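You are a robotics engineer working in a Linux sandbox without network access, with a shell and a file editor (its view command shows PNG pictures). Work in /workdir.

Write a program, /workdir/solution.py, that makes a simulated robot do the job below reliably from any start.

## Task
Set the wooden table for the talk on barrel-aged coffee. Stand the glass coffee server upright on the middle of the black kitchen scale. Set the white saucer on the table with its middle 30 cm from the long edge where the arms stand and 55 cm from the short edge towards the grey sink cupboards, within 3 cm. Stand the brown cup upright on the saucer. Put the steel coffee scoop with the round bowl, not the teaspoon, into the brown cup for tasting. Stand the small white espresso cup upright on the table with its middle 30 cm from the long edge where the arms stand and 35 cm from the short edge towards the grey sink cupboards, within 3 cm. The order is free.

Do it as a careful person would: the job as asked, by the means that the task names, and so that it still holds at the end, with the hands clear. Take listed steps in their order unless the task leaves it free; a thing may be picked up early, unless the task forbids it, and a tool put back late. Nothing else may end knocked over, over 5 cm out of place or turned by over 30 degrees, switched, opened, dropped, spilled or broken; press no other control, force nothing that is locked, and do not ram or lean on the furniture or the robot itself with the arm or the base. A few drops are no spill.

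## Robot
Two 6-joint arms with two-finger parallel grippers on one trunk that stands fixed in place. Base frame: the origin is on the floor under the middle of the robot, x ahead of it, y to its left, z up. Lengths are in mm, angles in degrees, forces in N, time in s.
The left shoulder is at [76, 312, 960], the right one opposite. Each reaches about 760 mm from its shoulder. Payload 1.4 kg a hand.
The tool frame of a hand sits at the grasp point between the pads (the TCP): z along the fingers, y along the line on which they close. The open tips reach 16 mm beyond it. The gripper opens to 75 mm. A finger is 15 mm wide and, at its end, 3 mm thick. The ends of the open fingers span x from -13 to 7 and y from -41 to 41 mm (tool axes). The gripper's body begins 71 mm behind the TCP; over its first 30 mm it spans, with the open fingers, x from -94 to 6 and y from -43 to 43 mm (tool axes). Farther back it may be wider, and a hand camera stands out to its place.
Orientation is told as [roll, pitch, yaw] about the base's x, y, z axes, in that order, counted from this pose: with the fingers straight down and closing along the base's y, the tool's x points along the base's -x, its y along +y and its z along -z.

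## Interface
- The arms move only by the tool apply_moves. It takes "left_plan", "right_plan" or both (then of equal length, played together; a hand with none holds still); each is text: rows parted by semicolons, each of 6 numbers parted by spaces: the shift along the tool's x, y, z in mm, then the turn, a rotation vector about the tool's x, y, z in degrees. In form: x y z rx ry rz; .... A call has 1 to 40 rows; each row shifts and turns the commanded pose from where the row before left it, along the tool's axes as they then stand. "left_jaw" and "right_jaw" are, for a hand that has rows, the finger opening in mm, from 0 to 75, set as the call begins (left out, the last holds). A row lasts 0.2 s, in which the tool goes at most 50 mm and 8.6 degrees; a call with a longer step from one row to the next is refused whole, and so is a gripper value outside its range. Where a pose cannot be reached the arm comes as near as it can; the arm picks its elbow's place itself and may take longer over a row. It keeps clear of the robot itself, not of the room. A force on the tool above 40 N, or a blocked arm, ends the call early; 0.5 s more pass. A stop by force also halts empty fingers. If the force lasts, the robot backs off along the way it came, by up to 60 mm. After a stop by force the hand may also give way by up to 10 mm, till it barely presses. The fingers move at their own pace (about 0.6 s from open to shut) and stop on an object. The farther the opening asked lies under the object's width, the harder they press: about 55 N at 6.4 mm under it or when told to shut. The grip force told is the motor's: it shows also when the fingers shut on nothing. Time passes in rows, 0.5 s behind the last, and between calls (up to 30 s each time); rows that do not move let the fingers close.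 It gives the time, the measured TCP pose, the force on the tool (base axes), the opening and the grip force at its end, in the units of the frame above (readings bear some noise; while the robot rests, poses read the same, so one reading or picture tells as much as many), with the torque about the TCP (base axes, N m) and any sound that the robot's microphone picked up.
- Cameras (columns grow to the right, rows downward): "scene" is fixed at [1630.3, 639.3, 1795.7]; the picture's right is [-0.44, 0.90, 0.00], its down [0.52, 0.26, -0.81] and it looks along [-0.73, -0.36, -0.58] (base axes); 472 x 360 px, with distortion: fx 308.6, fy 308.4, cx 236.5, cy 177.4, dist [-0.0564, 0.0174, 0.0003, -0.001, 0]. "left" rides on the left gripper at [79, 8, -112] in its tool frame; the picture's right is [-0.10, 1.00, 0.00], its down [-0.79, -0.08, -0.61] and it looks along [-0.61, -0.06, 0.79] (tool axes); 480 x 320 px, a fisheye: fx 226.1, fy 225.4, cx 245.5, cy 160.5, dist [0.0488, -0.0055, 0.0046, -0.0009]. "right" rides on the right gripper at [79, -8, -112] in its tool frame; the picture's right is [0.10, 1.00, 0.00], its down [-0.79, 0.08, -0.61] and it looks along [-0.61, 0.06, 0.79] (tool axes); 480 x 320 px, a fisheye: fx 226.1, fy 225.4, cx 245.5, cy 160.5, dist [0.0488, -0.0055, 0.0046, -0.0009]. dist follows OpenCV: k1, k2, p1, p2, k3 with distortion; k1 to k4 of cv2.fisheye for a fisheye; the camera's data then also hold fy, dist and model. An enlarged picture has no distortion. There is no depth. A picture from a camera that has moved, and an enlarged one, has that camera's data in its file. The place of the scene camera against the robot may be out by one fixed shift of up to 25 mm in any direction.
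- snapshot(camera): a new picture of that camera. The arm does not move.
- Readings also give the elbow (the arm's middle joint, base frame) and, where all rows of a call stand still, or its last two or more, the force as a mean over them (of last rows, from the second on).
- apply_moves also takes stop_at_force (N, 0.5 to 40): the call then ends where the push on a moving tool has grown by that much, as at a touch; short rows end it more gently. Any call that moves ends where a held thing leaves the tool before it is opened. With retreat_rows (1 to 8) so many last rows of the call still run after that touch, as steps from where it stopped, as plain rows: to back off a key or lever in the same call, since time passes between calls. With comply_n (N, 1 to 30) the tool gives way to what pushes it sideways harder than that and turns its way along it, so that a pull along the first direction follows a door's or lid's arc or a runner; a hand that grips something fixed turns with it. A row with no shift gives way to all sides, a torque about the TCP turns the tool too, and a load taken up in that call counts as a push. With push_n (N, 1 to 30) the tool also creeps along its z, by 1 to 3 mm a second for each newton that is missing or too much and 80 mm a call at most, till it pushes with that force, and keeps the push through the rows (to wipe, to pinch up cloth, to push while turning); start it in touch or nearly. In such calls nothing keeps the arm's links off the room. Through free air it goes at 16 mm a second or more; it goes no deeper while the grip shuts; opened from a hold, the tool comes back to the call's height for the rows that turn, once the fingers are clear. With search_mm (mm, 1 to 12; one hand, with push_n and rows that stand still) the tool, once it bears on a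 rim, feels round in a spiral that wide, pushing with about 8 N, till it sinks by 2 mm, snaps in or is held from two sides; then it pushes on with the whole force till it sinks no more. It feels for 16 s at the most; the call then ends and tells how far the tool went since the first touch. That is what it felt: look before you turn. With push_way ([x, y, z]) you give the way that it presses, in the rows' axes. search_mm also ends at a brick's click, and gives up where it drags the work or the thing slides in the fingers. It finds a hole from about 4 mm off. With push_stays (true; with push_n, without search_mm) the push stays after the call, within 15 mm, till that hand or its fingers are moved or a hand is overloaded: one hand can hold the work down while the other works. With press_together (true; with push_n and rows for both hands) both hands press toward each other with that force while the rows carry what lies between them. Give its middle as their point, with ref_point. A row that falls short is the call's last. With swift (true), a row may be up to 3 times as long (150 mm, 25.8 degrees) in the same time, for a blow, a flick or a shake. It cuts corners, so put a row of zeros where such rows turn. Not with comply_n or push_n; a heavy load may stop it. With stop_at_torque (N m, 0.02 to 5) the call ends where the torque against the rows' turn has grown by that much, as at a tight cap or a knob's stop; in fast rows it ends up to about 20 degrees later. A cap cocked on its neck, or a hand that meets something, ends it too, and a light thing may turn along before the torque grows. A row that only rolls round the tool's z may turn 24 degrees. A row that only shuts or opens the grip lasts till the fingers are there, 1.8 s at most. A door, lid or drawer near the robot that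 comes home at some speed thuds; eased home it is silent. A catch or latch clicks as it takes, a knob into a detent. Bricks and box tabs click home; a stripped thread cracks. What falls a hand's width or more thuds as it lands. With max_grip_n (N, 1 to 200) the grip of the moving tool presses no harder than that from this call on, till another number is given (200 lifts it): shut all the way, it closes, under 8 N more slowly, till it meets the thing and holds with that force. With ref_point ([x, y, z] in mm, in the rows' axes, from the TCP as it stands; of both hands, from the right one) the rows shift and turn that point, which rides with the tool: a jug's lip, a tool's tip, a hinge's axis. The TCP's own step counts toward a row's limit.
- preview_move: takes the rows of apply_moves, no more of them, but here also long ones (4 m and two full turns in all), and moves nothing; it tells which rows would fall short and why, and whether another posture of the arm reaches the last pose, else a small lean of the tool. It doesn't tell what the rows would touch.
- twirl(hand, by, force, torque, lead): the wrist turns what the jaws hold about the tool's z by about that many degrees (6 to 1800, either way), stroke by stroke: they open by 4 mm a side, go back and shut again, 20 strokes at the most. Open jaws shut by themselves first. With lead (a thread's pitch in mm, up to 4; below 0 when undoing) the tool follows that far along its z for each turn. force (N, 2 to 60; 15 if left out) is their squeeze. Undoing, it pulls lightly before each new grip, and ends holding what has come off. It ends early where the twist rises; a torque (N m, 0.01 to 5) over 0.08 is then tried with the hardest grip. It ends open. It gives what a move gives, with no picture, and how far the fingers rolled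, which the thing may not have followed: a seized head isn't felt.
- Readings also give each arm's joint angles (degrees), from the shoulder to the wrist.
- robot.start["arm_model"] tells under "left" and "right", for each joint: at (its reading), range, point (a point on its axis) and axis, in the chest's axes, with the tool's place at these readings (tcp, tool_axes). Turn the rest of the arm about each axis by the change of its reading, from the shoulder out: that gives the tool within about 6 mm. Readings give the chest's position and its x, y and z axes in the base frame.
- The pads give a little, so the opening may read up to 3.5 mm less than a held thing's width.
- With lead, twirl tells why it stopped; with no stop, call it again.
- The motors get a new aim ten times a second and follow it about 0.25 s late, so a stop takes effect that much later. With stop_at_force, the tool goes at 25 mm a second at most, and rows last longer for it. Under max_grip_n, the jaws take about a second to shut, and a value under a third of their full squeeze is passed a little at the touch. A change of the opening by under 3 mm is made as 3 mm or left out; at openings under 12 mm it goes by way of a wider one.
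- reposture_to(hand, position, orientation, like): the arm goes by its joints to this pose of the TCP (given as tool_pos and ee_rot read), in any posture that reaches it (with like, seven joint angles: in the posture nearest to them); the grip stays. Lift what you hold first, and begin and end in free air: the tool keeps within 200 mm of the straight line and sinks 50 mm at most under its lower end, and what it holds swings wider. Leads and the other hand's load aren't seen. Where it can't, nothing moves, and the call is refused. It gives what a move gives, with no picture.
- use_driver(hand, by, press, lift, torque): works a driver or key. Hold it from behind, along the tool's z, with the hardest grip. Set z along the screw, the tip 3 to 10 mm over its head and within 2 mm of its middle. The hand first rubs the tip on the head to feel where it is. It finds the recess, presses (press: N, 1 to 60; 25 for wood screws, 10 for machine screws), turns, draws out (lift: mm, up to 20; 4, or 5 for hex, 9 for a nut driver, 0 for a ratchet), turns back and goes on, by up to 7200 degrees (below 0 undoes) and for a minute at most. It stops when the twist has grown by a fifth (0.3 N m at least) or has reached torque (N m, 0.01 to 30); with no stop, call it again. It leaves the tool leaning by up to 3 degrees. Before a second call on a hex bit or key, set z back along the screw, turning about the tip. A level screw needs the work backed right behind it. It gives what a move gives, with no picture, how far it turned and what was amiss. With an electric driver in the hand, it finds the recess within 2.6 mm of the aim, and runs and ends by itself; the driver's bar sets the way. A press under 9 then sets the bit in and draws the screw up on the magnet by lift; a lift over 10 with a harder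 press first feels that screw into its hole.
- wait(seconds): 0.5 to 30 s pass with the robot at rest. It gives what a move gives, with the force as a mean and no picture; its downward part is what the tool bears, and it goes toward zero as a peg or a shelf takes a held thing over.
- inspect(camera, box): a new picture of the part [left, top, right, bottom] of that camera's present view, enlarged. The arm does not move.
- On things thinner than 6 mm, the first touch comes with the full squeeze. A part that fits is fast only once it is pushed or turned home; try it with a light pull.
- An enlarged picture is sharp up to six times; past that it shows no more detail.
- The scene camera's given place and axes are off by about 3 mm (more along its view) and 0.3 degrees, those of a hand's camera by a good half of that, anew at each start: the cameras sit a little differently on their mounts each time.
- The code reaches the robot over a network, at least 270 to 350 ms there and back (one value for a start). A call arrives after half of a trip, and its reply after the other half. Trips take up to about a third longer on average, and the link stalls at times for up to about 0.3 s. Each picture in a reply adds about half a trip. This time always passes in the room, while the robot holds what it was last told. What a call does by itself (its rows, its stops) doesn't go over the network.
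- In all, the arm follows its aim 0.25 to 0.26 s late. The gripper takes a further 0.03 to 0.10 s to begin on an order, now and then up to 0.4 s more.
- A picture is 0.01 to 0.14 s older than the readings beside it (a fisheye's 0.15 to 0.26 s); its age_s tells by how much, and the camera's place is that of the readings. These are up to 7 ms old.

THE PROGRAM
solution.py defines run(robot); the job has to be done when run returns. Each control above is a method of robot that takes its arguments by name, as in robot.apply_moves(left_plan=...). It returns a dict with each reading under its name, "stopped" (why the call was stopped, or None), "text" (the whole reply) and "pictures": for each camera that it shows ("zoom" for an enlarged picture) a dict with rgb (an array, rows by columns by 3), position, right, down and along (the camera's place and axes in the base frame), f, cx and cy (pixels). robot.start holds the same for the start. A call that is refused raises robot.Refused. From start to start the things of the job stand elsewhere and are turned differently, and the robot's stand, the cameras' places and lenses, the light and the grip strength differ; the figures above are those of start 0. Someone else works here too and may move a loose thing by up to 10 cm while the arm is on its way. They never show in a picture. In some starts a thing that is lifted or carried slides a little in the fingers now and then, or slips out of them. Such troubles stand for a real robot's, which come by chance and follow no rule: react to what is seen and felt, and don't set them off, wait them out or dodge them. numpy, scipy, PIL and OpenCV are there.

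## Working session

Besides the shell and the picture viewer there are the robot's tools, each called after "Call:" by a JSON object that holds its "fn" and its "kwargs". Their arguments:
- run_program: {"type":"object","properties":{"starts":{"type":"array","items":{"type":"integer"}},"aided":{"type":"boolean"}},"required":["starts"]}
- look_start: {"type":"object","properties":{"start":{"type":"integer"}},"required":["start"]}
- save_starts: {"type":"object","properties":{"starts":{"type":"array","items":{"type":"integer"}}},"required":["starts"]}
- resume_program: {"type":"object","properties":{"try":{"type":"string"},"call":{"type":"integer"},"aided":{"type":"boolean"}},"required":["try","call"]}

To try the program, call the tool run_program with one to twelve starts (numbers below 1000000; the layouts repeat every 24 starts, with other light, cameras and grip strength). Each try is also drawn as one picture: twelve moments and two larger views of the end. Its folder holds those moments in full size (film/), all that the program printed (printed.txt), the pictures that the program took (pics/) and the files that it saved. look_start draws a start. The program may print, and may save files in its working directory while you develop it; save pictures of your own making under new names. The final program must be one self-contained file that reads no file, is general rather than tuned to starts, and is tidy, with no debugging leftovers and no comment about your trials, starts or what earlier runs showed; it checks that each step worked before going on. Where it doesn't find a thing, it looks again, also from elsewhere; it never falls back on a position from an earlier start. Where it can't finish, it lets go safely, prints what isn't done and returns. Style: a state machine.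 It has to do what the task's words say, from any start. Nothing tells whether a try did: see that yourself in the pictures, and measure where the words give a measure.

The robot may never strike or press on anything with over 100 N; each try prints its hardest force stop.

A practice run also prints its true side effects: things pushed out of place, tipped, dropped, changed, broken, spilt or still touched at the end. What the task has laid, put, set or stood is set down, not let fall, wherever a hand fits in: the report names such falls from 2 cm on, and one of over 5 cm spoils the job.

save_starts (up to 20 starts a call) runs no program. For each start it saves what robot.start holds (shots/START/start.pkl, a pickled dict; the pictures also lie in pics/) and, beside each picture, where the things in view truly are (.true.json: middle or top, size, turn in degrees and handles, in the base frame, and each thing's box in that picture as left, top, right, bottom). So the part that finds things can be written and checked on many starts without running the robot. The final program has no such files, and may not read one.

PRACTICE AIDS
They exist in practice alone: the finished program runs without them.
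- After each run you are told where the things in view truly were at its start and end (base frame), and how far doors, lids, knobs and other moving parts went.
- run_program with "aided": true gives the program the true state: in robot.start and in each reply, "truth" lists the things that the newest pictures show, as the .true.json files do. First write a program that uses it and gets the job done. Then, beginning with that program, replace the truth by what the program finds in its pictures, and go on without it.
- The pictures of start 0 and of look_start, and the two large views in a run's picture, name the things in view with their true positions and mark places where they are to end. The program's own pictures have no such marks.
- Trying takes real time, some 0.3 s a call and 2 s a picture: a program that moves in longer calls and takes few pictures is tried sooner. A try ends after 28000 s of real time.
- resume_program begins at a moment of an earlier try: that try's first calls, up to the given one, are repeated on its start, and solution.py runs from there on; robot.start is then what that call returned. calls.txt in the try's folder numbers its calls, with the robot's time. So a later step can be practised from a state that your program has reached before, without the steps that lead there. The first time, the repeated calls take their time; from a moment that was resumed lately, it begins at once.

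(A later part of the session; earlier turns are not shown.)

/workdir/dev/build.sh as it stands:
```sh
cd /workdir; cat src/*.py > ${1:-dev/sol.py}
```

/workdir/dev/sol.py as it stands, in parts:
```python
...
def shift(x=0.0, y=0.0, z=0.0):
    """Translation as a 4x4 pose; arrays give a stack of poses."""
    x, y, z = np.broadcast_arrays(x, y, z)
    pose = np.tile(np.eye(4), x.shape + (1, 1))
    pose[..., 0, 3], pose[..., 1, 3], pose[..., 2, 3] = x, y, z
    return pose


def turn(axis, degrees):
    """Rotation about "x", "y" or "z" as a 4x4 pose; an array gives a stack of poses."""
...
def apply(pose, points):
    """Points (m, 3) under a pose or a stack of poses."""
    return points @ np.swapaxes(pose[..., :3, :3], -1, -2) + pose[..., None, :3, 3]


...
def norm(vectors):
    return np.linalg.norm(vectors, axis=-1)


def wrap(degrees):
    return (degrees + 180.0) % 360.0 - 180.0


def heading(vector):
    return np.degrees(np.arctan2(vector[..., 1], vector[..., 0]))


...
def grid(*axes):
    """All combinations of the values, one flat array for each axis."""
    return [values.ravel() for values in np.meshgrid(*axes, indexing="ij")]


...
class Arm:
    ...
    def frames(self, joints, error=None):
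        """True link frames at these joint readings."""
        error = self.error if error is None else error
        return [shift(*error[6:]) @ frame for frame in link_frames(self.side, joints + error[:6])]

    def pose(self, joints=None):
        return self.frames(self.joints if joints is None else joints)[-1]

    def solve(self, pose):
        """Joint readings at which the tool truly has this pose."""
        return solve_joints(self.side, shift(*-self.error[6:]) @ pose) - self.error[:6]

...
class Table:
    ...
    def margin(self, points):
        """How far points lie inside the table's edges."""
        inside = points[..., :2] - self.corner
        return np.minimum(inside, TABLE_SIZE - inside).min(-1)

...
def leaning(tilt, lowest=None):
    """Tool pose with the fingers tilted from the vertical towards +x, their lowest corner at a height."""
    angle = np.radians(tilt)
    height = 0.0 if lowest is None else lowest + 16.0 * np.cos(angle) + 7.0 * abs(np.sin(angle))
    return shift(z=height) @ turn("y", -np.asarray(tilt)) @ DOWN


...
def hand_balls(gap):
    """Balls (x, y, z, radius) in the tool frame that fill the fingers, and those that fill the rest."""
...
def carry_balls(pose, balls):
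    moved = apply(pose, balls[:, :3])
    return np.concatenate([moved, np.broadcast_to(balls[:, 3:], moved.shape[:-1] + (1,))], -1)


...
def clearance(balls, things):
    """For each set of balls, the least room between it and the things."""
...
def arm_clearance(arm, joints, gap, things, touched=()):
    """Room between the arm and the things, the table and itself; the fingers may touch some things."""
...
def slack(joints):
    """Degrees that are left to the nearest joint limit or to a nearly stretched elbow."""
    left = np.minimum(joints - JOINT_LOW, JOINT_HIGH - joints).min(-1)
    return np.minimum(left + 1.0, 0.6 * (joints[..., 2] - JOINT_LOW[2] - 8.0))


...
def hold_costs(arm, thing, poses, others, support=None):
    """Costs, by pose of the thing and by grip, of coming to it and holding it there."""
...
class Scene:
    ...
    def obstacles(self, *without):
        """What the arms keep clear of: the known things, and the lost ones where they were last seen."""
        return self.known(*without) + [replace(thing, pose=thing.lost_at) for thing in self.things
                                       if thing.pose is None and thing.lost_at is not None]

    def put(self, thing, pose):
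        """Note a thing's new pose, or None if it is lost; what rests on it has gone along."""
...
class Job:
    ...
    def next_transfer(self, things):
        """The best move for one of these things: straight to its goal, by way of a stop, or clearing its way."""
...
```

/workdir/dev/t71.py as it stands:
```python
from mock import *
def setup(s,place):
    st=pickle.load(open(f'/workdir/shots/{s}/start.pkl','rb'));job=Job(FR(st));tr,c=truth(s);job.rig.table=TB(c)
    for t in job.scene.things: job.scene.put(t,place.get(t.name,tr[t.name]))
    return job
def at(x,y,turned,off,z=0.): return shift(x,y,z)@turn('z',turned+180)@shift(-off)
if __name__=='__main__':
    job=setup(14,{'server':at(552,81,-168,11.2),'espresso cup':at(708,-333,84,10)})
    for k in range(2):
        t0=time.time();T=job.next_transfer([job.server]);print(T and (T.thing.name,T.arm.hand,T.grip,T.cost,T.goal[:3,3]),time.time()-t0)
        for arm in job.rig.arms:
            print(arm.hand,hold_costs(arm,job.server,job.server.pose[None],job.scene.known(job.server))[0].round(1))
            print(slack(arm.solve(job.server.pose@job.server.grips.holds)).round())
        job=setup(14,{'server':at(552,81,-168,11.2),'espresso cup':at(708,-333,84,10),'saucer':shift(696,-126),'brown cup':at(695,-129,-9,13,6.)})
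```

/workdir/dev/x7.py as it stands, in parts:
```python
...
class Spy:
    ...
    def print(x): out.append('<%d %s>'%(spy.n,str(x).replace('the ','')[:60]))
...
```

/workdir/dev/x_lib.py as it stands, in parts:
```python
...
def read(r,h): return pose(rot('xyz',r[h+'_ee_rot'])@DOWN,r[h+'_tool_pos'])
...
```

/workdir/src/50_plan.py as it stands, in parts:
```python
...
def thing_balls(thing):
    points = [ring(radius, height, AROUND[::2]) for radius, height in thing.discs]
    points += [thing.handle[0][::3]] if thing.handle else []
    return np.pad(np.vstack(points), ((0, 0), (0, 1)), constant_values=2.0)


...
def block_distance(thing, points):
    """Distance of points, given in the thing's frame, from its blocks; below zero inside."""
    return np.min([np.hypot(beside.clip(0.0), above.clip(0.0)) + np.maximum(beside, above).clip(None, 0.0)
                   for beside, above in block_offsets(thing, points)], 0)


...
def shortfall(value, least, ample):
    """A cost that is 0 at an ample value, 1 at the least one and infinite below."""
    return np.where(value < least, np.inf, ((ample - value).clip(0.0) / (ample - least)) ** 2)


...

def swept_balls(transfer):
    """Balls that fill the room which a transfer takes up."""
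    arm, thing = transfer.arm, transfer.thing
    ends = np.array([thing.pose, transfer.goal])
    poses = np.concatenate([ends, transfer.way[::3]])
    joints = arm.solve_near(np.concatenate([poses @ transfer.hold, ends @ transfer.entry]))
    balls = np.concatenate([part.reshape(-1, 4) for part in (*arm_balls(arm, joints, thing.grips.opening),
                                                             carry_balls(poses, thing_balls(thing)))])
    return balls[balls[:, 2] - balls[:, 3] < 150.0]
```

Call:
{"fn": "run_program", "kwargs": {"starts": [92,93,94,95,96,97,98,99,100,101,102,103], "aided": false}}

```text
start 92: the program ran to its end; ended at 470 s after 284 calls; force stops 0; side effects: none; picture: runs/037_start92/film.png
truly, at the start (base frame, mm): coffee server middle [500.0, 254.0, 960.0], turned -90.0 degrees; kitchen scale pan top [688.0, 423.0, 918.0], turned -90.0 degrees; saucer middle [665.0, 181.0, 910.0], turned 92.0 degrees; tasting table top [850.0, 75.0, 900.0], turned -90.0 degrees; coffee cup middle [482.0, 20.0, 929.0], turned 137.0 degrees; espresso cup middle [425.0, -219.0, 922.0], turned -160.0 degrees; coffee scoop middle [463.0, 453.0, 912.0], turned -52.0 degrees; server lid middle [500.0, 243.0, 1017.0], turned -90.0 degrees; kitchen scale tare button middle [584.0, 368.0, 919.0], slid to -0.0 (shut 0.0, open 2.0); kitchen scale middle [670.0, 423.0, 909.0], turned -90.0 degrees
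truly, at the end (base frame, mm): coffee server middle [690.0, 434.0, 978.0], turned -89.0 degrees; kitchen scale pan top [688.0, 423.0, 918.0], turned -90.0 degrees; saucer middle [654.0, 24.0, 910.0], turned 40.0 degrees; tasting table top [850.0, 75.0, 900.0], turned -90.0 degrees; coffee cup middle [671.0, 17.0, 935.0], turned 138.0 degrees; espresso cup middle [667.0, -170.0, 922.0], turned -159.0 degrees; coffee scoop middle [634.0, 8.0, 960.0], turned -159.0 degrees
truly, parts that move: kitchen scale tare button slides from 0 (shut) to 2 (open) mm: -0 at the start, -0 to -0 on the way, -0 at the end
let_go: the left arm cannot reach its aim

start 93: the program ran to its end; ended at 486 s after 315 calls; force stops 0; side effects: none; picture: runs/037_start93/film.png
truly, at the start (base frame, mm): coffee server middle [410.0, 188.0, 960.0], turned 71.0 degrees; kitchen scale pan top [661.0, 370.0, 918.0], turned -90.0 degrees; saucer middle [694.0, 102.0, 910.0], turned -40.0 degrees; tasting table top [850.0, 75.0, 900.0], turned -90.0 degrees; coffee cup middle [431.0, -16.0, 929.0], turned -121.0 degrees; espresso cup middle [555.0, -222.0, 922.0], turned -137.0 degrees; coffee scoop middle [408.0, 431.0, 912.0], turned 122.0 degrees; server lid middle [414.0, 198.0, 1017.0], turned 71.0 degrees; kitchen scale middle [643.0, 370.0, 909.0], turned -90.0 degrees
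truly, at the end (base frame, mm): coffee server middle [671.0, 353.0, 978.0], turned 99.0 degrees; saucer middle [650.0, 21.0, 910.0], turned -64.0 degrees; tasting table top [850.0, 75.0, 900.0], turned -90.0 degrees; coffee cup middle [658.0, 27.0, 935.0], turned -125.0 degrees; espresso cup middle [662.0, -170.0, 922.0], turned -138.0 degrees; coffee scoop middle [622.0, 7.0, 959.0], turned -170.0 degrees
truly, parts that move: kitchen scale tare button slides from 0 (shut) to 2 (open) mm: -0 at the start, -0 to -0 on the way, -0 at the end

start 94: the program ran to its end; ended at 414 s after 264 calls; force stops 0; side effects: none; picture: runs/037_start94/film.png
truly, at the start (base frame, mm): coffee server middle [408.0, 186.0, 960.0], turned 8.0 degrees; kitchen scale pan top [688.0, 398.0, 918.0], turned -90.0 degrees; saucer middle [669.0, 159.0, 910.0], turned -9.0 degrees; tasting table top [850.0, 75.0, 900.0], turned -90.0 degrees; coffee cup middle [461.0, -7.0, 929.0], turned 138.0 degrees; espresso cup middle [551.0, -166.0, 922.0], turned -30.0 degrees; coffee scoop middle [404.0, 435.0, 912.0], turned -101.0 degrees; server lid middle [419.0, 187.0, 1017.0], turned 8.0 degrees; kitchen scale middle [670.0, 398.0, 909.0], turned -90.0 degrees
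truly, at the end (base frame, mm): coffee server middle [677.0, 384.0, 978.0], turned 49.0 degrees; saucer middle [643.0, 22.0, 910.0], turned -54.0 degrees; tasting table top [850.0, 75.0, 900.0], turned -90.0 degrees; coffee cup middle [653.0, 8.0, 935.0], turned 142.0 degrees; espresso cup middle [645.0, -171.0, 922.0], turned -39.0 degrees; coffee scoop middle [612.0, 4.0, 960.0], turned -173.0 degrees
truly, parts that move: kitchen scale tare button slides from 0 (shut) to 2 (open) mm: -0 at the start, -0 to -0 on the way, -0 at the end

start 95: the program ran to its end; ended at 733 s after 414 calls; force stops 0; side effects: none; picture: runs/037_start95/film.png
truly, at the start (base frame, mm): coffee server middle [436.0, -80.0, 960.0], turned 100.0 degrees; kitchen scale pan top [638.0, 111.0, 918.0], turned -90.0 degrees; saucer middle [659.0, -65.0, 910.0], turned -2.0 degrees; tasting table top [800.0, -125.0, 900.0], turned -90.0 degrees; coffee cup middle [373.0, -258.0, 929.0], turned 163.0 degrees; espresso cup middle [561.0, -452.0, 922.0], turned 159.0 degrees; coffee scoop middle [411.0, 105.0, 912.0], turned -35.0 degrees; kitchen scale middle [620.0, 111.0, 909.0], turned -90.0 degrees; server lid middle [434.0, -69.0, 1017.0], turned 101.0 degrees
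truly, at the end (base frame, mm): coffee server middle [626.0, 104.0, 978.0], turned 40.0 degrees; saucer middle [602.0, -178.0, 910.0], turned -33.0 degrees; tasting table top [800.0, -125.0, 900.0], turned -90.0 degrees; coffee cup middle [617.0, -181.0, 935.0], turned 166.0 degrees; espresso cup middle [613.0, -383.0, 922.0], turned 155.0 degrees; coffee scoop middle [584.0, -154.0, 960.0], turned 142.0 degrees
truly, parts that move: kitchen scale tare button slides from 0 (shut) to 2 (open) mm: -0 at the start, -0 to -0 on the way, -0 at the end
the left arm sags far under its load
the scoop is not before the hand
carry: stopped in row 15 (left hand): the held thing left the tool; the commanded pose is now the measured one

start 96: the program ran to its end; ended at 606 s after 397 calls; force stops 0; side effects: none; picture: runs/037_start96/film.png
truly, at the start (base frame, mm): coffee server middle [457.0, 378.0, 960.0], turned 91.0 degrees; kitchen scale pan top [638.0, 556.0, 918.0], turned -90.0 degrees; saucer middle [687.0, 304.0, 910.0], turned -152.0 degrees; tasting table top [800.0, 325.0, 900.0], turned -90.0 degrees; coffee cup middle [384.0, 213.0, 929.0], turned -113.0 degrees; espresso cup middle [467.0, 3.0, 922.0], turned 54.0 degrees; coffee scoop middle [392.0, 571.0, 912.0], turned -85.0 degrees; server lid middle [457.0, 389.0, 1017.0], turned 91.0 degrees; kitchen scale middle [620.0, 556.0, 909.0], turned -90.0 degrees
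truly, at the end (base frame, mm): coffee server middle [644.0, 539.0, 978.0], turned 114.0 degrees; kitchen scale pan top [638.0, 556.0, 918.0], turned -90.0 degrees; saucer middle [605.0, 270.0, 910.0], turned 178.0 degrees; tasting table top [800.0, 325.0, 900.0], turned -90.0 degrees; coffee cup middle [611.0, 279.0, 935.0], turned -111.0 degrees; espresso cup middle [601.0, 61.0, 922.0], turned 57.0 degrees; coffee scoop middle [578.0, 281.0, 959.0], turned 153.0 degrees; kitchen scale tare button middle [534.0, 501.0, 919.0], slid to -0.0 (shut 0.0, open 2.0)
truly, parts that move: kitchen scale tare button slides from 0 (shut) to 2 (open) mm: -0 at the start, -0 to -0 on the way, -0 at the end
the server has slipped in the fingers

start 97: the program ran to its end; ended at 662 s after 397 calls; force stops 0; side effects: none; picture: runs/037_start97/film.png
truly, at the start (base frame, mm): coffee server middle [442.0, 1.0, 960.0], turned -90.0 degrees; kitchen scale pan top [630.0, 170.0, 918.0], turned -90.0 degrees; saucer middle [649.0, -47.0, 910.0], turned -43.0 degrees; tasting table top [850.0, -125.0, 900.0], turned -90.0 degrees; coffee cup middle [397.0, -186.0, 929.0], turned -96.0 degrees; espresso cup middle [432.0, -486.0, 922.0], turned -56.0 degrees; coffee scoop middle [437.0, 299.0, 912.0], turned 77.0 degrees; kitchen scale tare button middle [526.0, 115.0, 919.0], slid to -0.0 (shut 0.0, open 2.0); kitchen scale middle [612.0, 170.0, 909.0], turned -90.0 degrees; server lid middle [442.0, -10.0, 1017.0], turned -90.0 degrees
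truly, at the end (base frame, mm): coffee server middle [639.0, 183.0, 978.0], turned -113.0 degrees; saucer middle [651.0, -175.0, 910.0], turned -50.0 degrees; tasting table top [850.0, -125.0, 900.0], turned -90.0 degrees; coffee cup middle [649.0, -164.0, 935.0], turned -100.0 degrees; espresso cup middle [649.0, -366.0, 922.0], turned -53.0 degrees; coffee scoop middle [616.0, -185.0, 959.0], turned -174.0 degrees
truly, parts that move: kitchen scale tare button slides from 0 (shut) to 2 (open) mm: -0 at the start, -0 to -0 on the way, -0 at the end
the espresso cup is not before the hand
the left arm sags far under its load

start 98: the program ran to its end; ended at 608 s after 341 calls; force stops 0; side effects: none; picture: runs/037_start98/film.png
truly, at the start (base frame, mm): coffee server middle [387.0, 324.0, 960.0], turned -2.0 degrees; kitchen scale pan top [638.0, 484.0, 918.0], turned -90.0 degrees; saucer middle [680.0, 216.0, 910.0], turned -156.0 degrees; tasting table top [800.0, 225.0, 900.0], turned -90.0 degrees; coffee cup middle [368.0, 149.0, 929.0], turned 64.0 degrees; espresso cup middle [509.0, -73.0, 922.0], turned -95.0 degrees; coffee scoop middle [423.0, 648.0, 912.0], turned 124.0 degrees; server lid middle [398.0, 324.0, 1017.0], turned -2.0 degrees
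truly, at the end (base frame, mm): coffee server middle [630.0, 490.0, 978.0], turned -37.0 degrees; saucer middle [599.0, 174.0, 910.0], turned -163.0 degrees; tasting table top [800.0, 225.0, 900.0], turned -90.0 degrees; coffee cup middle [593.0, 164.0, 935.0], turned 58.0 degrees; espresso cup middle [603.0, -12.0, 922.0], turned -96.0 degrees; coffee scoop middle [575.0, 194.0, 959.0], turned 142.0 degrees
truly, parts that move: kitchen scale tare button slides from 0 (shut) to 2 (open) mm: -0 at the start, -0 to -0 on the way, -0 at the end
the brown cup has been moved

start 99: the program ran to its end; ended at 703 s after 467 calls; force stops 0; side effects: none; picture: runs/037_start99/film.png
truly, at the start (base frame, mm): coffee server middle [521.0, 87.0, 960.0], turned 179.0 degrees; kitchen scale pan top [688.0, 305.0, 918.0], turned -90.0 degrees; saucer middle [723.0, 7.0, 910.0], turned -70.0 degrees; tasting table top [850.0, 75.0, 900.0], turned -90.0 degrees; coffee cup middle [462.0, -67.0, 929.0], turned 170.0 degrees; espresso cup middle [492.0, -367.0, 922.0], turned -4.0 degrees; coffee scoop middle [480.0, 297.0, 912.0], turned -48.0 degrees; server lid middle [510.0, 87.0, 1017.0], turned 179.0 degrees; kitchen scale middle [670.0, 305.0, 909.0], turned -90.0 degrees
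truly, at the end (base frame, mm): coffee server middle [690.0, 291.0, 978.0], turned 96.0 degrees; kitchen scale pan top [688.0, 305.0, 918.0], turned -90.0 degrees; saucer middle [649.0, 20.0, 910.0], turned -69.0 degrees; tasting table top [850.0, 75.0, 900.0], turned -90.0 degrees; coffee cup middle [666.0, 15.0, 935.0], turned 177.0 degrees; espresso cup middle [642.0, -174.0, 922.0], turned -26.0 degrees; coffee scoop middle [628.0, -2.0, 959.0], turned -154.0 degrees
truly, parts that move: kitchen scale tare button slides from 0 (shut) to 2 (open) mm: -0 at the start, -0 to -0 on the way, -0 at the end
the espresso cup has slipped in the fingers

start 100: the program ran to its end; ended at 566 s after 322 calls; force stops 0; side effects: none; picture: runs/037_start100/film.png
truly, at the start (base frame, mm): coffee server middle [416.0, 98.0, 960.0], turned -4.0 degrees; kitchen scale pan top [644.0, 270.0, 918.0], turned -90.0 degrees; saucer middle [667.0, 69.0, 910.0], turned 8.0 degrees; tasting table top [850.0, -25.0, 900.0], turned -90.0 degrees; coffee cup middle [435.0, -61.0, 929.0], turned 157.0 degrees; espresso cup middle [506.0, -285.0, 922.0], turned -19.0 degrees; coffee scoop middle [404.0, 272.0, 912.0], turned 117.0 degrees; server lid middle [427.0, 97.0, 1017.0], turned -4.0 degrees; kitchen scale middle [626.0, 270.0, 909.0], turned -90.0 degrees
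truly, at the end (base frame, mm): coffee server middle [628.0, 263.0, 978.0], turned 41.0 degrees; kitchen scale pan top [644.0, 270.0, 918.0], turned -90.0 degrees; saucer middle [653.0, -79.0, 910.0], turned -44.0 degrees; tasting table top [850.0, -25.0, 900.0], turned -90.0 degrees; coffee cup middle [668.0, -86.0, 935.0], turned 151.0 degrees; espresso cup middle [643.0, -272.0, 922.0], turned -22.0 degrees; coffee scoop middle [625.0, -80.0, 959.0], turned 172.0 degrees
truly, parts that move: kitchen scale tare button slides from 0 (shut) to 2 (open) mm: -0 at the start, -0 to -0 on the way, -0 at the end

start 101: the program ran to its end; ended at 576 s after 331 calls; force stops 0; side effects: none; picture: runs/037_start101/film.png
truly, at the start (base frame, mm): coffee server middle [449.0, 249.0, 960.0], turned -139.0 degrees; kitchen scale pan top [688.0, 430.0, 918.0], turned -90.0 degrees; saucer middle [707.0, 231.0, 910.0], turned -16.0 degrees; tasting table top [850.0, 75.0, 900.0], turned -90.0 degrees; coffee cup middle [409.0, -28.0, 929.0], turned 11.0 degrees; espresso cup middle [510.0, -269.0, 922.0], turned 86.0 degrees; coffee scoop middle [400.0, 486.0, 912.0], turned 47.0 degrees; server lid middle [441.0, 242.0, 1017.0], turned -138.0 degrees
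truly, at the end (base frame, mm): coffee server middle [683.0, 441.0, 978.0], turned -56.0 degrees; kitchen scale pan top [688.0, 430.0, 918.0], turned -90.0 degrees; saucer middle [655.0, 24.0, 910.0], turned -69.0 degrees; tasting table top [850.0, 75.0, 900.0], turned -90.0 degrees; coffee cup middle [647.0, 22.0, 935.0], turned 11.0 degrees; espresso cup middle [658.0, -186.0, 922.0], turned 88.0 degrees; coffee scoop middle [633.0, 6.0, 959.0], turned -156.0 degrees
truly, parts that move: kitchen scale tare button slides from 0 (shut) to 2 (open) mm: -0 at the start, -0 to -0 on the way, -0 at the end
the scoop is not before the hand

start 102: the program ran to its end; ended at 553 s after 316 calls; force stops 0; side effects: none; picture: runs/037_start102/film.png
truly, at the start (base frame, mm): coffee server middle [500.0, 119.0, 960.0], turned -90.0 degrees; kitchen scale pan top [688.0, 288.0, 918.0], turned -90.0 degrees; saucer middle [711.0, -18.0, 910.0], turned 23.0 degrees; tasting table top [850.0, 75.0, 900.0], turned -90.0 degrees; coffee cup middle [440.0, -91.0, 929.0], turned -3.0 degrees; espresso cup middle [610.0, -315.0, 922.0], turned 53.0 degrees; coffee scoop middle [469.0, 379.0, 912.0], turned 132.0 degrees; server lid middle [500.0, 108.0, 1017.0], turned -90.0 degrees; kitchen scale middle [670.0, 288.0, 909.0], turned -90.0 degrees
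truly, at the end (base frame, mm): coffee server middle [694.0, 301.0, 978.0], turned -104.0 degrees; kitchen scale pan top [688.0, 288.0, 918.0], turned -90.0 degrees; saucer middle [646.0, 25.0, 910.0], turned 23.0 degrees; tasting table top [850.0, 75.0, 900.0], turned -90.0 degrees; coffee cup middle [642.0, 26.0, 935.0], turned -5.0 degrees; espresso cup middle [650.0, -184.0, 922.0], turned 62.0 degrees; coffee scoop middle [628.0, 11.0, 959.0], turned -157.0 degrees
truly, parts that move: kitchen scale tare button slides from 0 (shut) to 2 (open) mm: -0 at the start, -0 to -0 on the way, -0 at the end
the espresso cup is not before the hand

start 103: the program ran to its end; ended at 697 s after 481 calls; force stops 0; side effects: none; picture: runs/037_start103/film.png
truly, at the start (base frame, mm): coffee server middle [525.0, -143.0, 960.0], turned 1.0 degrees; kitchen scale pan top [738.0, 89.0, 918.0], turned -90.0 degrees; saucer middle [827.0, -166.0, 910.0], turned -78.0 degrees; tasting table top [900.0, -175.0, 900.0], turned -90.0 degrees; coffee cup middle [526.0, -296.0, 929.0], turned -5.0 degrees; espresso cup middle [538.0, -520.0, 922.0], turned -104.0 degrees; coffee scoop middle [443.0, 81.0, 912.0], turned 58.0 degrees; server lid middle [536.0, -143.0, 1017.0], turned 1.0 degrees; kitchen scale tare button middle [634.0, 34.0, 919.0], slid to -0.0 (shut 0.0, open 2.0)
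truly, at the end (base frame, mm): coffee server middle [734.0, 80.0, 978.0], turned 51.0 degrees; saucer middle [702.0, -230.0, 910.0], turned -131.0 degrees; tasting table top [900.0, -175.0, 900.0], turned -90.0 degrees; coffee cup middle [697.0, -231.0, 935.0], turned -2.0 degrees; espresso cup middle [709.0, -416.0, 922.0], turned -106.0 degrees; coffee scoop middle [687.0, -210.0, 959.0], turned 149.0 degrees
truly, parts that move: kitchen scale tare button slides from 0 (shut) to 2 (open) mm: -0 at the start, -0 to -0 on the way, -0 at the end
the left arm sags far under its load
```

```bash
cd /workdir; cp solution.py dev/clean_v3.py; rm -rf src_old7; cp -r src src_old7; ls runs/037_start92; cat runs/037_start92/printed.txt; grep -n "stopped\|out of reach" runs/037_start92/calls.txt | head; cat dev/summ.py | head -40
```

```text
calls.txt
film
film.png
pics
printed.txt
solution.py
let_go: the left arm cannot reach its aim
import pickle, json, numpy as np, cv2
ims=[]
for s in range(24):
    d=pickle.load(open(f'shots/{s}/start.pkl','rb'))
    th={}
    for c in ['scene','left','right']:
        for t in json.load(open(f'shots/{s}/pics/000_{c}.true.json'))['things']:
            th.setdefault(t['name'],t)
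    print('---',s,'L',d['left_tool_pos'],d['left_ee_rot'],'R',d['right_tool_pos'],d['right_ee_rot'],'cam',d['pictures']['scene']['position'],d['pictures']['scene']['along'],d['pictures']['scene']['f'],d['pictures']['scene']['rgb'].shape, d['chest position'])
    for n in sorted(th):
        t=th[n]
        print('   ',n,t.get('centre',t.get('top')),t.get('size'),t.get('yaw'),t.get('tilt'),t.get('foot_top_z'),t.get('handles',''))
    ims.append(d['pictures']['scene']['rgb'])
for k in range(2):
    rows=[np.hstack(ims[k*12+r*3:k*12+r*3+3]) for r in range(4)]
    cv2.imwrite(f'dev/all{k}.png',np.vstack(rows)[:,:,::-1])
```

View /workdir/runs/037_start92/film.png

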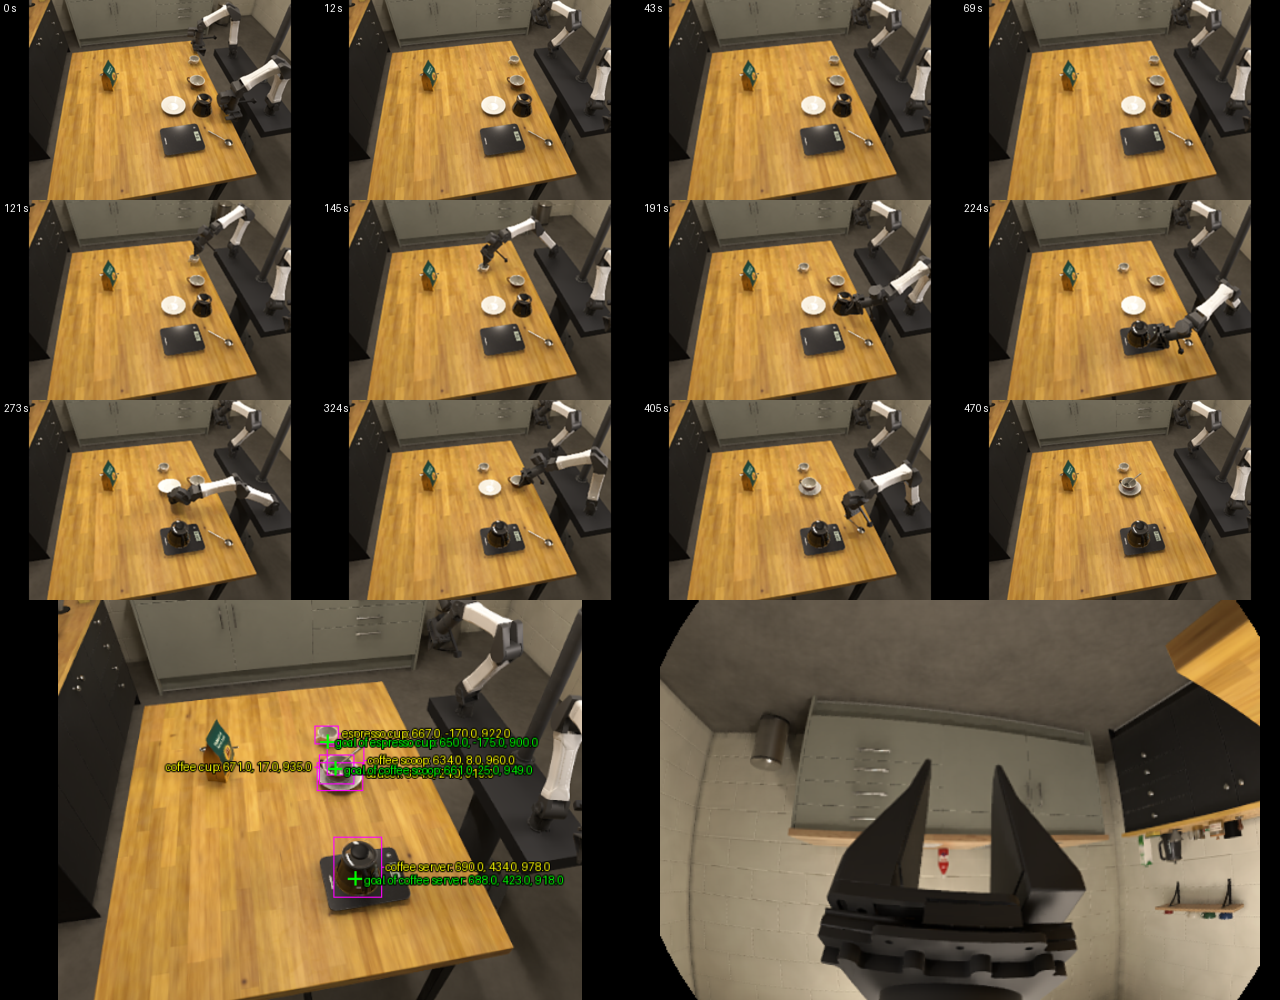

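```bash
cd /workdir; cat > dev/chk.py <<'EOF'
import numpy as np,sys
def chk(rows):
    for s,c,pan,ser,sau,cup,esp,sco in rows:
        ax=lambda p,o:np.array(p[:2])+o*np.array([np.cos(np.radians(p[3])),np.sin(np.radians(p[3]))])
        k=np.array(c)-[500,600];n=np.linalg.norm
        print(s,'server-pan %.0f z%d | saucer %.0f | cup-saucer %.0f z%d | espresso axis %.0f middle %.0f z%d | scoop z%d, %.0f from cup axis'%(
          n(ax(ser,11.2)-pan),ser[2],n(np.array(sau[:2])-k-[300,550]),n(ax(cup,13)-sau[:2]),cup[2],n(ax(esp,10)-k-[300,350]),n(np.array(esp[:2])-k-[300,350]),esp[2],sco[2],n(np.array(sco[:2])-ax(cup,13))))
if __name__=='__main__':
  chk([
(92,(850,75),(688,423),(690,434,978,-89),(654,24),(671,17,935,138),(667,-170,922,-159),(634,8,960)),
(93,(850,75),(661,370),(671,353,978,99),(650,21),(658,27,935,-125),(662,-170,922,-138),(622,7,959)),
(94,(850,75),(688,398),(677,384,978,49),(643,22),(653,8,935,142),(645,-171,922,-39),(612,4,960)),
(95,(800,-125),(638,111),(626,104,978,40),(602,-178),(617,-181,935,166),(613,-383,922,155),(584,-154,960)),
(96,(800,325),(638,556),(644,539,978,114),(605,270),(611,279,935,-111),(601,61,922,57),(578,281,959)),
(97,(850,-125),(630,170),(639,183,978,-113),(651,-175),(649,-164,935,-100),(649,-366,922,-53),(616,-185,959)),
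(98,(800,225),(638,484),(630,490,978,-37),(599,174),(593,164,935,58),(603,-12,922,-96),(575,194,959)),
(99,(850,75),(688,305),(690,291,978,96),(649,20),(666,15,935,177),(642,-174,922,-26),(628,-2,959)),
(100,(850,-25),(644,270),(628,263,978,41),(653,-79),(668,-86,935,151),(643,-272,922,-22),(625,-80,959)),
(101,(850,75),(688,430),(683,441,978,-56),(655,24),(647,22,935,11),(658,-186,922,88),(633,6,959)),
(102,(850,75),(688,288),(694,301,978,-104),(646,25),(642,26,935,-5),(650,-184,922,62),(628,11,959)),
(103,(900,-175),(738,89),(734,80,978,51),(702,-230),(697,-231,935,-2),(709,-416,922,-106),(687,-210,959))])
EOF
python3 dev/chk.py; head -5 runs/037_start92/calls.txt | cut -c1-300; grep -n "reposture" runs/037_start92/calls.txt | cut -c1-300
```

```text
92 server-pan 2 z978 | saucer 4 | cup-saucer 8 z935 | espresso axis 8 middle 18 z922 | scoop z960, 33 from cup axis
93 server-pan 10 z978 | saucer 4 | cup-saucer 5 z935 | espresso axis 5 middle 13 z922 | scoop z959, 30 from cup axis
94 server-pan 7 z978 | saucer 8 | cup-saucer 6 z935 | espresso axis 4 middle 6 z922 | scoop z960, 33 from cup axis
95 server-pan 3 z978 | saucer 4 | cup-saucer 2 z935 | espresso axis 5 middle 15 z922 | scoop z960, 31 from cup axis
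96 server-pan 7 z978 | saucer 7 | cup-saucer 3 z935 | espresso axis 9 middle 14 z922 | scoop z959, 32 from cup axis
97 server-pan 5 z978 | saucer 1 | cup-saucer 5 z935 | espresso axis 5 middle 9 z922 | scoop z959, 32 from cup axis
98 server-pan 1 z978 | saucer 1 | cup-saucer 1 z935 | espresso axis 4 middle 13 z922 | scoop z959, 31 from cup axis
99 server-pan 3 z978 | saucer 5 | cup-saucer 6 z935 | espresso axis 4 middle 8 z922 | scoop z959, 31 from cup axis
100 server-pan 8 z978 | saucer 5 | cup-saucer 4 z935 | espresso axis 2 middle 8 z922 | scoop z959, 32 from cup axis
101 server-pan 2 z978 | saucer 5 | cup-saucer 5 z935 | espresso axis 8 middle 14 z922 | scoop z959, 33 from cup axis
102 server-pan 4 z978 | saucer 4 | cup-saucer 9 z935 | espresso axis 5 middle 9 z922 | scoop z959, 30 from cup axis
103 server-pan 3 z978 | saucer 5 | cup-saucer 8 z935 | espresso axis 6 middle 13 z922 | scoop z959, 31 from cup axis
1 1.7 s apply_moves
2 5.7 s apply_moves
3 7.6 s apply_moves
4 11.5 s apply_moves
5 11.8 s snapshot
208:208 349.9 s reposture_to
```

```bash
cd /workdir; ls runs | grep -E "_start86|_start92"; cat runs/028_start86/printed.txt; tail -3 runs/028_start86/calls.txt; cat dev/x7.py; cat dev/t9.py
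```

```text
028_start86
036_start86
037_start92
the brown cup has been moved
carry: stopped in row 11 (left hand): the held thing left the tool; the commanded pose is now the measured one
not done: the server is not in its place
481 852.0 s inspect
482 852.6 s inspect
483 856.6 s inspect


import pickle, time
LOG=[]
from builtins import print
class Spy:
    def __init__(s,r): s.r=r;s.start=r.start;s.Refused=r.Refused;s.n=0;s.truth={};s.note(r.start);s.state=''
    def note(s,rep):
        for t in rep.get('truth') or []: s.truth[t['name']]=t
    def __getattr__(s,name):
        def call(**k):
            rep=getattr(s.r,name)(**k);s.n+=1;s.note(rep);j=s.job;T=j.transfer
            e=dict(kind='pic' if name in('snapshot','inspect') else 'move',call=name,n=s.n,state=s.state,thing=T and T.thing.name,truth=dict(s.truth),clock=rep.get('clock'),
                arms={a.hand:dict(joints=a.joints,aim=a.aim,bias=a.bias,error=a.error,gap=a.gap,mount=a.mount,tool=a.pose()) for a in j.rig.arms},hand=T and T.arm.hand,holding=T and T.gap is not None,plan=T and dict(hold=T.hold,goal=T.goal,grip=T.grip),
                poses={t.name:t.pose for t in j.scene.things},rests={t.name:t.rests_on and t.rests_on.name for t in j.scene.things},table=j.rig.table and (j.rig.table.corner,j.rig.table.camera),cpu=time.process_time())
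            if e['kind']=='pic':
                cam=list(rep['pictures'])[0];e['cam']=cam;e['shot']={k:v for k,v in rep['pictures'][cam].items() if k!='rgb'};e['tag']=s.state+' '+(e['thing'] or '')
            else: e['text']=rep['text'];e['stopped']=rep['stopped']
            LOG.append(e);return rep
        return call
def run(robot):
    global print
    spy=Spy(robot);job=spy.job=Job(spy);out=[];say=print
    def print(x): out.append('<%d %s>'%(spy.n,str(x).replace('the ','')[:60]))
    def wrapped(name):
        f=getattr(job,name)
        def g():
            spy.state=name;r=f();T=job.transfer
            if name=='choose' and T: out.append('%s%s/%s%d'%(T.thing.name[:3],'' if (T.goal[2,3]>3 if T.thing.belongs_on else norm(T.goal[:3,3]-job.goal_point(T.thing))<1) else '*',T.arm.hand[0],T.grip))
            if name=='look_around': out.append('LOOK%s'%[len(a.sightings) for a in job.rig.arms])
            return r
        return g
    for st in State:
        if st is not State.DONE: setattr(job,st.value,wrapped(st.value))
    t0=time.process_time()
    try: job.run()
    finally:
        LOG.append(dict(LOG[-1],kind='end',state='end',poses={t.name:t.pose for t in job.scene.things}))
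        pickle.dump(LOG,open('log.pkl','wb'));say(' '.join(out)[:700],'cpu %.0f'%(time.process_time()-t0));print=say
from util import *
class TB(Table):
    def __init__(s,c): s.corner=c
class R:pass
def setup(s):
    r=R();r.start=pickle.load(open(f'/workdir/shots/{s}/start.pkl','rb'));arms=[Arm(r,h) for h in HANDS]
    tr,c=truth(s);things=make_things()
    for t in things:t.pose=tr[t.name]
    return arms,TB(c),things
def upright(p,z,step=15.):
    g=shift(p[0],p[1],z)@turn('z',np.arange(0,360,step));return g,np.zeros(len(g))
def in_cup(cup):
    az,roll=grid(np.arange(0,360,15.),[-75.,-50.,-25.,0.,25.,50.,75.])
    pitch=26.-14.*np.cos(np.radians(roll))+6
    g=shift(*cup.pose[:3,3])@turn('z',az)@shift(-10,0,33)@turn('y',-pitch)@turn('x',roll)@turn('y',-9.4)@shift(z=-12)
    return g,(roll/75)**2
if __name__=='__main__':
  for s in map(int,sys.argv[1:]) if len(sys.argv)>1 else range(24):
    arms,tb,things=setup(s);scale,saucer,cup,server,esp,scoop=things;done=set();out=[];t0=time.time()
    for it in range(11):
        jobs=[]
        if server not in done: jobs.append((server,*upright(apply(scale.pose,np.array([[18.,0,0]]))[0],18.,10.),scale))
        if saucer not in done: jobs.append((saucer,*upright(tb.point(300,550),0.,7.5),None))
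        elif cup not in done: jobs.append((cup,*upright(saucer.place,9.),saucer))
        elif scoop not in done: jobs.append((scoop,*in_cup(cup),cup))
        if esp not in done: jobs.append((esp,*upright(tb.point(300,350),0.),None))
        if not jobs:break
        best=None
        for fn in(best_transfer,best_relay):
            ps=[]
            for t,g,c,sup in jobs:
                oth=[o for o in things if o is not t]
                c=c+shortfall(clearance(carry_balls(g,thing_balls(t)),[o for o in oth if o is not sup and o is not getattr(sup,'rests_on',None)]),10,40)
                ok=np.isfinite(c)
                p=fn(arms,tb,t,g[ok],c[ok],oth,sup) if ok.any() else None
                if p:ps.append(p)
            if ps: best=min(ps,key=lambda p:p.cost);break
        if best is None:
            ps=[]
            for t,g,c0,sup in jobs:
                for b in (cup,esp,scoop,server,saucer):
                    if b is t or b is sup or b in done:continue
                    oth=[o for o in things if o is not t and o is not b]
                    c=c0+shortfall(clearance(carry_balls(g,thing_balls(t)),[o for o in oth if o is not sup and o is not getattr(sup,'rests_on',None)]),10,40)
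                    ok=np.isfinite(c)
                    if not ok.any():continue
                    p=best_transfer(arms,tb,t,g[ok],c[ok],oth,sup) or best_relay(arms,tb,t,g[ok],c[ok],oth,sup)
                    if p:
                        o2=[o for o in things if o is not b]
                        sp,sc=free_spots(tb,b,o2,swept_balls(p))
                        q=best_transfer(arms,tb,b,sp,sc,o2)
                        if q:q.final=False;q.cost+=p.cost;ps.append(q)
            if ps:best=min(ps,key=lambda p:p.cost);out.append('B')
        if best is None: out.append('STUCK '+','.join(j[0].name for j in jobs));break
        t=best.thing;tilt=np.degrees(np.arccos(-(best.goal@best.hold)[2,2]))
        out.append('%s%s %s %.1f t%.0f h%.0f'%(t.name[:5],'' if best.final else '*',best.arm.hand[0],best.cost,tilt,best.way[:,2,3].max()))
        t.pose=best.goal;t.rests_on=best.support
        if best.final:done.add(t)
    print(s,' | '.join(out),'%.1fs'%(time.time()-t0))
```

```bash
cd /workdir/dev; cat > t80.py <<'EOF'
from t71 import *
job=setup(14,{});t=job.server;arm=job.rig.arms[0]
def cands(xz,azs,tilts,rolls):
    way,az,tilt,roll=grid([-1.,1.],azs,tilts,rolls)
    tip=turn('z',way*az)@leaning(tilt)@turn('z',roll)@shift(z=-16.)
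    share=np.linspace(0,1,4)
    spin=shift(-20.)@turn('z',way[:,None]*25.*share)@shift(20.)
    pts=(spin@shift(xz[0],-8.*way[:,None],xz[1]))[...,:3,3]
    tools=shift(*np.moveaxis(pts,-1,0))@tip[:,None]
    body=replace(t,blocks=t.blocks[:-1]);body.pose=np.eye(4)
    balls=np.concatenate([carry_balls(np.linalg.inv(spin)@tools,b) for b in hand_balls(0.)],-2)
    room=clearance(balls,[body]).min(1)
    ok=room>5
    return way[ok],az[ok],tilt[ok],roll[ok],tools[ok]
yaws=np.arange(-180,180,10.)
for xz in ((76.,70.),(73.,86.)):
    way,az,tilt,roll,tools=cands(xz,np.arange(0,121,10.),np.arange(20,81,10.),np.arange(0,360,45.))
    print(xz,len(way))
    for r in range(480,760,30):
        P=shift(60+r,300)@turn('z',yaws);c=hold_costs(arm,t,P,[]);n=t.grips.sliding
        J=arm.solve(P[:,None,None]@tools);ok=(slack(J).min(-1)>1)&(arm_clearance(arm,J,0.,[]).min(-1)>8)
        print(r,''.join('L' if np.isfinite(x[n:]).any() else 's' if np.isfinite(x).any() else '.-+*'[1*o[way<0].any()+2*o[way>0].any()] for x,o in zip(c,ok)))
        if r in(540,600):
            for k in (18,21):
                o=ok[k]&(way>0);print('     ',yaws[k],sorted(set(zip(az[o].astype(int).tolist(),tilt[o].astype(int).tolist(),roll[o].astype(int).tolist())))[:14])
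    print('   ',''.join('|' if y%90==0 else ' ' for y in yaws))
EOF
python3 t80.py
```

```text
(76.0, 70.0) 372
480 LLLLLLLLLLLLLLLLsssssLLLLLLLLLLLLLLL
510 LLLLLLLLLLLLLLLsssssssLLLLLLLLLLLLLL
540 LLLLLLLLLLLLLLL+.....-LLLLLLLLLLLLLL
      0.0 []
      30.0 []
570 LLLLLLLLLLLLLL++.....--LLLLLLLLLLLLL
600 LLLLLLLLLLLLLL+.......-LLLLLLLLLLLLL
      0.0 []
      30.0 []
630 LLLLLLLLLLLLL+.........-LLLLLLLLLLLL
660 sLLLLLLLLLLL+...........-LLLLLLLLLLL
690 sLLLLLLLLLL+.............-LLLLLLLLLL
720 ssLLLLLLL++...............--LLLLLLLs
750 *++LLL+++...................---LLL--
    |        |        |        |        
(73.0, 86.0) 412
480 LLLLLLLLLLLLLLLLsssssLLLLLLLLLLLLLLL
510 LLLLLLLLLLLLLLLsssssssLLLLLLLLLLLLLL
540 LLLLLLLLLLLLLLL+.....-LLLLLLLLLLLLLL
      0.0 []
      30.0 []
570 LLLLLLLLLLLLLL++.....--LLLLLLLLLLLLL
600 LLLLLLLLLLLLLL+.......-LLLLLLLLLLLLL
      0.0 []
      30.0 []
630 LLLLLLLLLLLLL+.........-LLLLLLLLLLLL
660 sLLLLLLLLLLL+...........-LLLLLLLLLLL
690 sLLLLLLLLLL+.............-LLLLLLLLLL
720 ssLLLLLLL+.................-LLLLLLLs
750 .++LLL+++...................---LLL--
    |        |        |        |        
```

```bash
cd /workdir/dev; cat > t81.py <<'EOF'
from t71 import *
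for s in range(24):
    job=setup(s,{});t=job.server
    T=job.next_transfer([t])
    if T is None: print(s,None);continue
    if T.thing is not t: print(s,'other');continue
    rel=lambda P,a:(norm(P[...,:2,3]-[60,300*a.side]),wrap(heading(P[...,:2,0])-heading(P[...,:2,3]-[60,300*a.side])))
    W=T.way[::4].copy();W[:,2,3]=0
    o=[]
    for P in W:
        # turn either way until no grip is left
        ok=lambda P:np.any([np.isfinite(hold_costs(a,t,P,[])).any(1) for a in job.rig.arms],0)
        d=np.arange(-180,180,10.);k=ok(P@turn('z',d));m=abs(d[~k]).min() if (~k).any() else 999
        o.append('%d/%d:%d'%(*rel(P,T.arm),m))
    print(s,T.arm.hand[0],T.grip,' '.join(o))
EOF
python3 t81.py
```

```text
0 l 21 406/-101:999 462/-106:999 512/-112:140 552/-120:90 583/-129:90 608/-140:100 632/-151:100
1 l 11 492/129:999 517/122:999 541/115:80 559/108:80 570/101:70 578/94:60 584/87:50
2 l 9 339/174:999 394/165:999 447/156:999 498/147:999 545/137:110 584/126:90 606/109:70
3 l 6 497/24:999 487/9:999 477/-5:999 467/-20:999 456/-36:999 446/-51:999 436/-66:999
4 l 19 419/-155:999 463/-152:999 506/-148:999 545/-145:140 579/-141:110 601/-138:100 584/-139:100
5 l 9 384/49:999 441/61:999 495/74:999 546/86:50 593/98:60 630/109:60 641/115:60
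6 l 11 480/113:999 533/108:80 579/103:70 609/97:50 624/91:40 627/83:30 628/76:30
7 l 15 650/-136:999 669/-136:160 687/-137:150 700/-138:130 706/-138:110 708/-139:90 710/-140:60
8 r 7 507/141:999 547/140:999 586/140:170 624/139:170 662/138:160 697/136:150 728/132:140
9 l 6 462/68:999 457/46:999 453/23:999 449/1:999 445/-21:999 440/-43:999 436/-66:999
10 l 11 422/119:999 473/112:999 516/105:80 544/97:70 556/89:60 557/80:50 554/70:40
11 l 11 360/111:999 415/116:999 471/120:999 526/121:90 577/121:80 619/118:70 649/107:50
12 l 4 362/-13:999 368/-20:999 374/-27:999 381/-34:999 387/-41:999 394/-49:999 400/-56:999
13 l 19 448/-160:999 491/-159:999 535/-157:130 578/-154:120 620/-152:100 658/-149:90 683/-149:80
14 l 9 482/61:999 541/73:40 593/86:50 630/98:50 654/110:50 667/120:60 679/130:60
15 l 11 321/157:999 383/154:999 437/151:999 480/145:999 512/139:110 537/131:100 562/122:90
16 r 19 478/-47:999 528/-68:999 568/-88:999 587/-106:999 582/-123:999 559/-137:100 527/-151:120
17 l 14 405/74:999 462/82:999 514/88:60 557/93:60 590/97:60 618/99:50 646/100:40
18 l 6 374/-6:999 370/4:999 366/14:999 362/24:999 358/35:999 354/45:999 350/55:999
19 l 19 475/-51:999 552/-53:90 574/-55:90 582/-58:80 586/-62:60 589/-65:50 594/-69:30
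20 l 11 443/97:999 481/94:999 519/91:60 556/89:60 591/86:50 622/83:30 639/78:20
21 l 19 367/-92:999 430/-89:999 486/-85:999 528/-83:50 559/-81:50 582/-81:40 605/-81:40
22 l 19 376/-154:999 421/-153:999 467/-152:999 514/-149:120 561/-147:110 604/-144:100 635/-143:90
23 r 1 439/-111:999 442/-122:999 445/-134:999 449/-145:999 452/-156:999 455/-168:999 458/-179:999
```

```bash
cd /workdir; python3 - <<'EOF'
import re
p='src/50_plan.py';s=open(p).read()
new='''def best_spin(arms, table, server, others):
    """The arm and the tool poses of a push that spins the server's handle towards the hands; or None.

    Pushed aslant at its foot by the shut fingers, it turns about a point beside it.
    """
    side, way, skew = grid(np.arange(60.0, 301.0, 15.0), [-1.0, 1.0], [-20.0, 0.0, 20.0])
    flank, pivot = turn("z", side[:, None]), shift(-44.0, -62.0 * way[:, None])
    spin = pivot @ turn("z", np.outer(way, np.linspace(0.0, 50.0, 6))) @ np.linalg.inv(pivot)
    poses = server.pose @ flank @ spin @ np.linalg.inv(flank)
    tools = poses @ flank @ shift(59.0, 0.0, 20.0) @ turn("z", 180.0 + skew[:, None]) @ leaning(60.0) @ shift(z=-16.0)
    tools = np.concatenate([tools[:, :1] @ shift(z=-35.0), tools, tools[:, -1:] @ shift(z=-35.0)], 1)
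    ends = (poses[:, -1:] @ turn("z", np.arange(-45.0, 46.0, 15.0))).reshape(-1, 4, 4)
    reached = np.any([np.isfinite(hold_costs(arm, server, ends, others)).any(1) for arm in arms], 0)
    body = carry_balls(poses, thing_balls(server))
    room = np.minimum(clearance(body, others), table.margin(body).min(-1)).min(1)
    costs = shortfall(room, 15.0, 50.0) + abs(skew) / 100.0 - 5.0 * reached.reshape(len(poses), -1).mean(1)
    costs = costs + np.min([norm(poses[:, -1, :2, 3] - arm.frames(arm.aim)[0][:2, 3]) for arm in arms], 0) / 100.0
    joints = [arm.solve(tools) for arm in arms]
    costs = np.array([costs + shortfall(slack(path).min(1), 1.0, 14.0)
                      + shortfall(arm_clearance(arm, path, 0.0, others).min(1), 8.0, 40.0) for arm, path in zip(arms, joints)])
    arm, push = np.unravel_index(costs.argmin(), costs.shape)
    return (arms[arm], tools[push]) if np.isfinite(costs.min()) else None


def swept_balls('''
s=s.replace('def swept_balls(',new,1);open(p,'w').write(s)
EOF
bash dev/build.sh; cd dev; cat > t82.py <<'EOF'
from t71 import *
job=setup(14,{'server':at(552,81,-168,11.2),'espresso cup':at(708,-333,84,10),'saucer':shift(696,-126),'brown cup':at(695,-129,-9,13,6.)})
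t=job.server;job.scene.put(job.scoop,None);job.scoop.lost_at=None
t0=time.time();r=best_spin(job.rig.arms,job.rig.table,t,job.scene.obstacles(t));print(time.time()-t0)
arm,tools=r;print(arm.hand,t.place,heading(t.pose[:2,0]),job.scale.place)
tip=tools@shift(z=16.)
print(np.c_[tip[:,:3,3],heading(tools[:,:2,2]),slack(arm.solve(tools))].round())
b=np.concatenate([carry_balls(tools[1],x) for x in hand_balls(0.)]);print(np.round(block_distance(t,apply(np.linalg.inv(t.pose),b[:,:3]))-b[:,3]),(b[:,2]-b[:,3]).round())
EOF
python3 t82.py
```

```text
0.18656277656555176Traceback (most recent call last):
  File "/workdir/dev/t82.py", line 5, in <module>
    arm,tools=r;print(arm.hand,t.place,heading(t.pose[:2,0]),job.scale.place)
    ^^^^^^^^^
TypeError: cannot unpack non-iterable NoneType object
```

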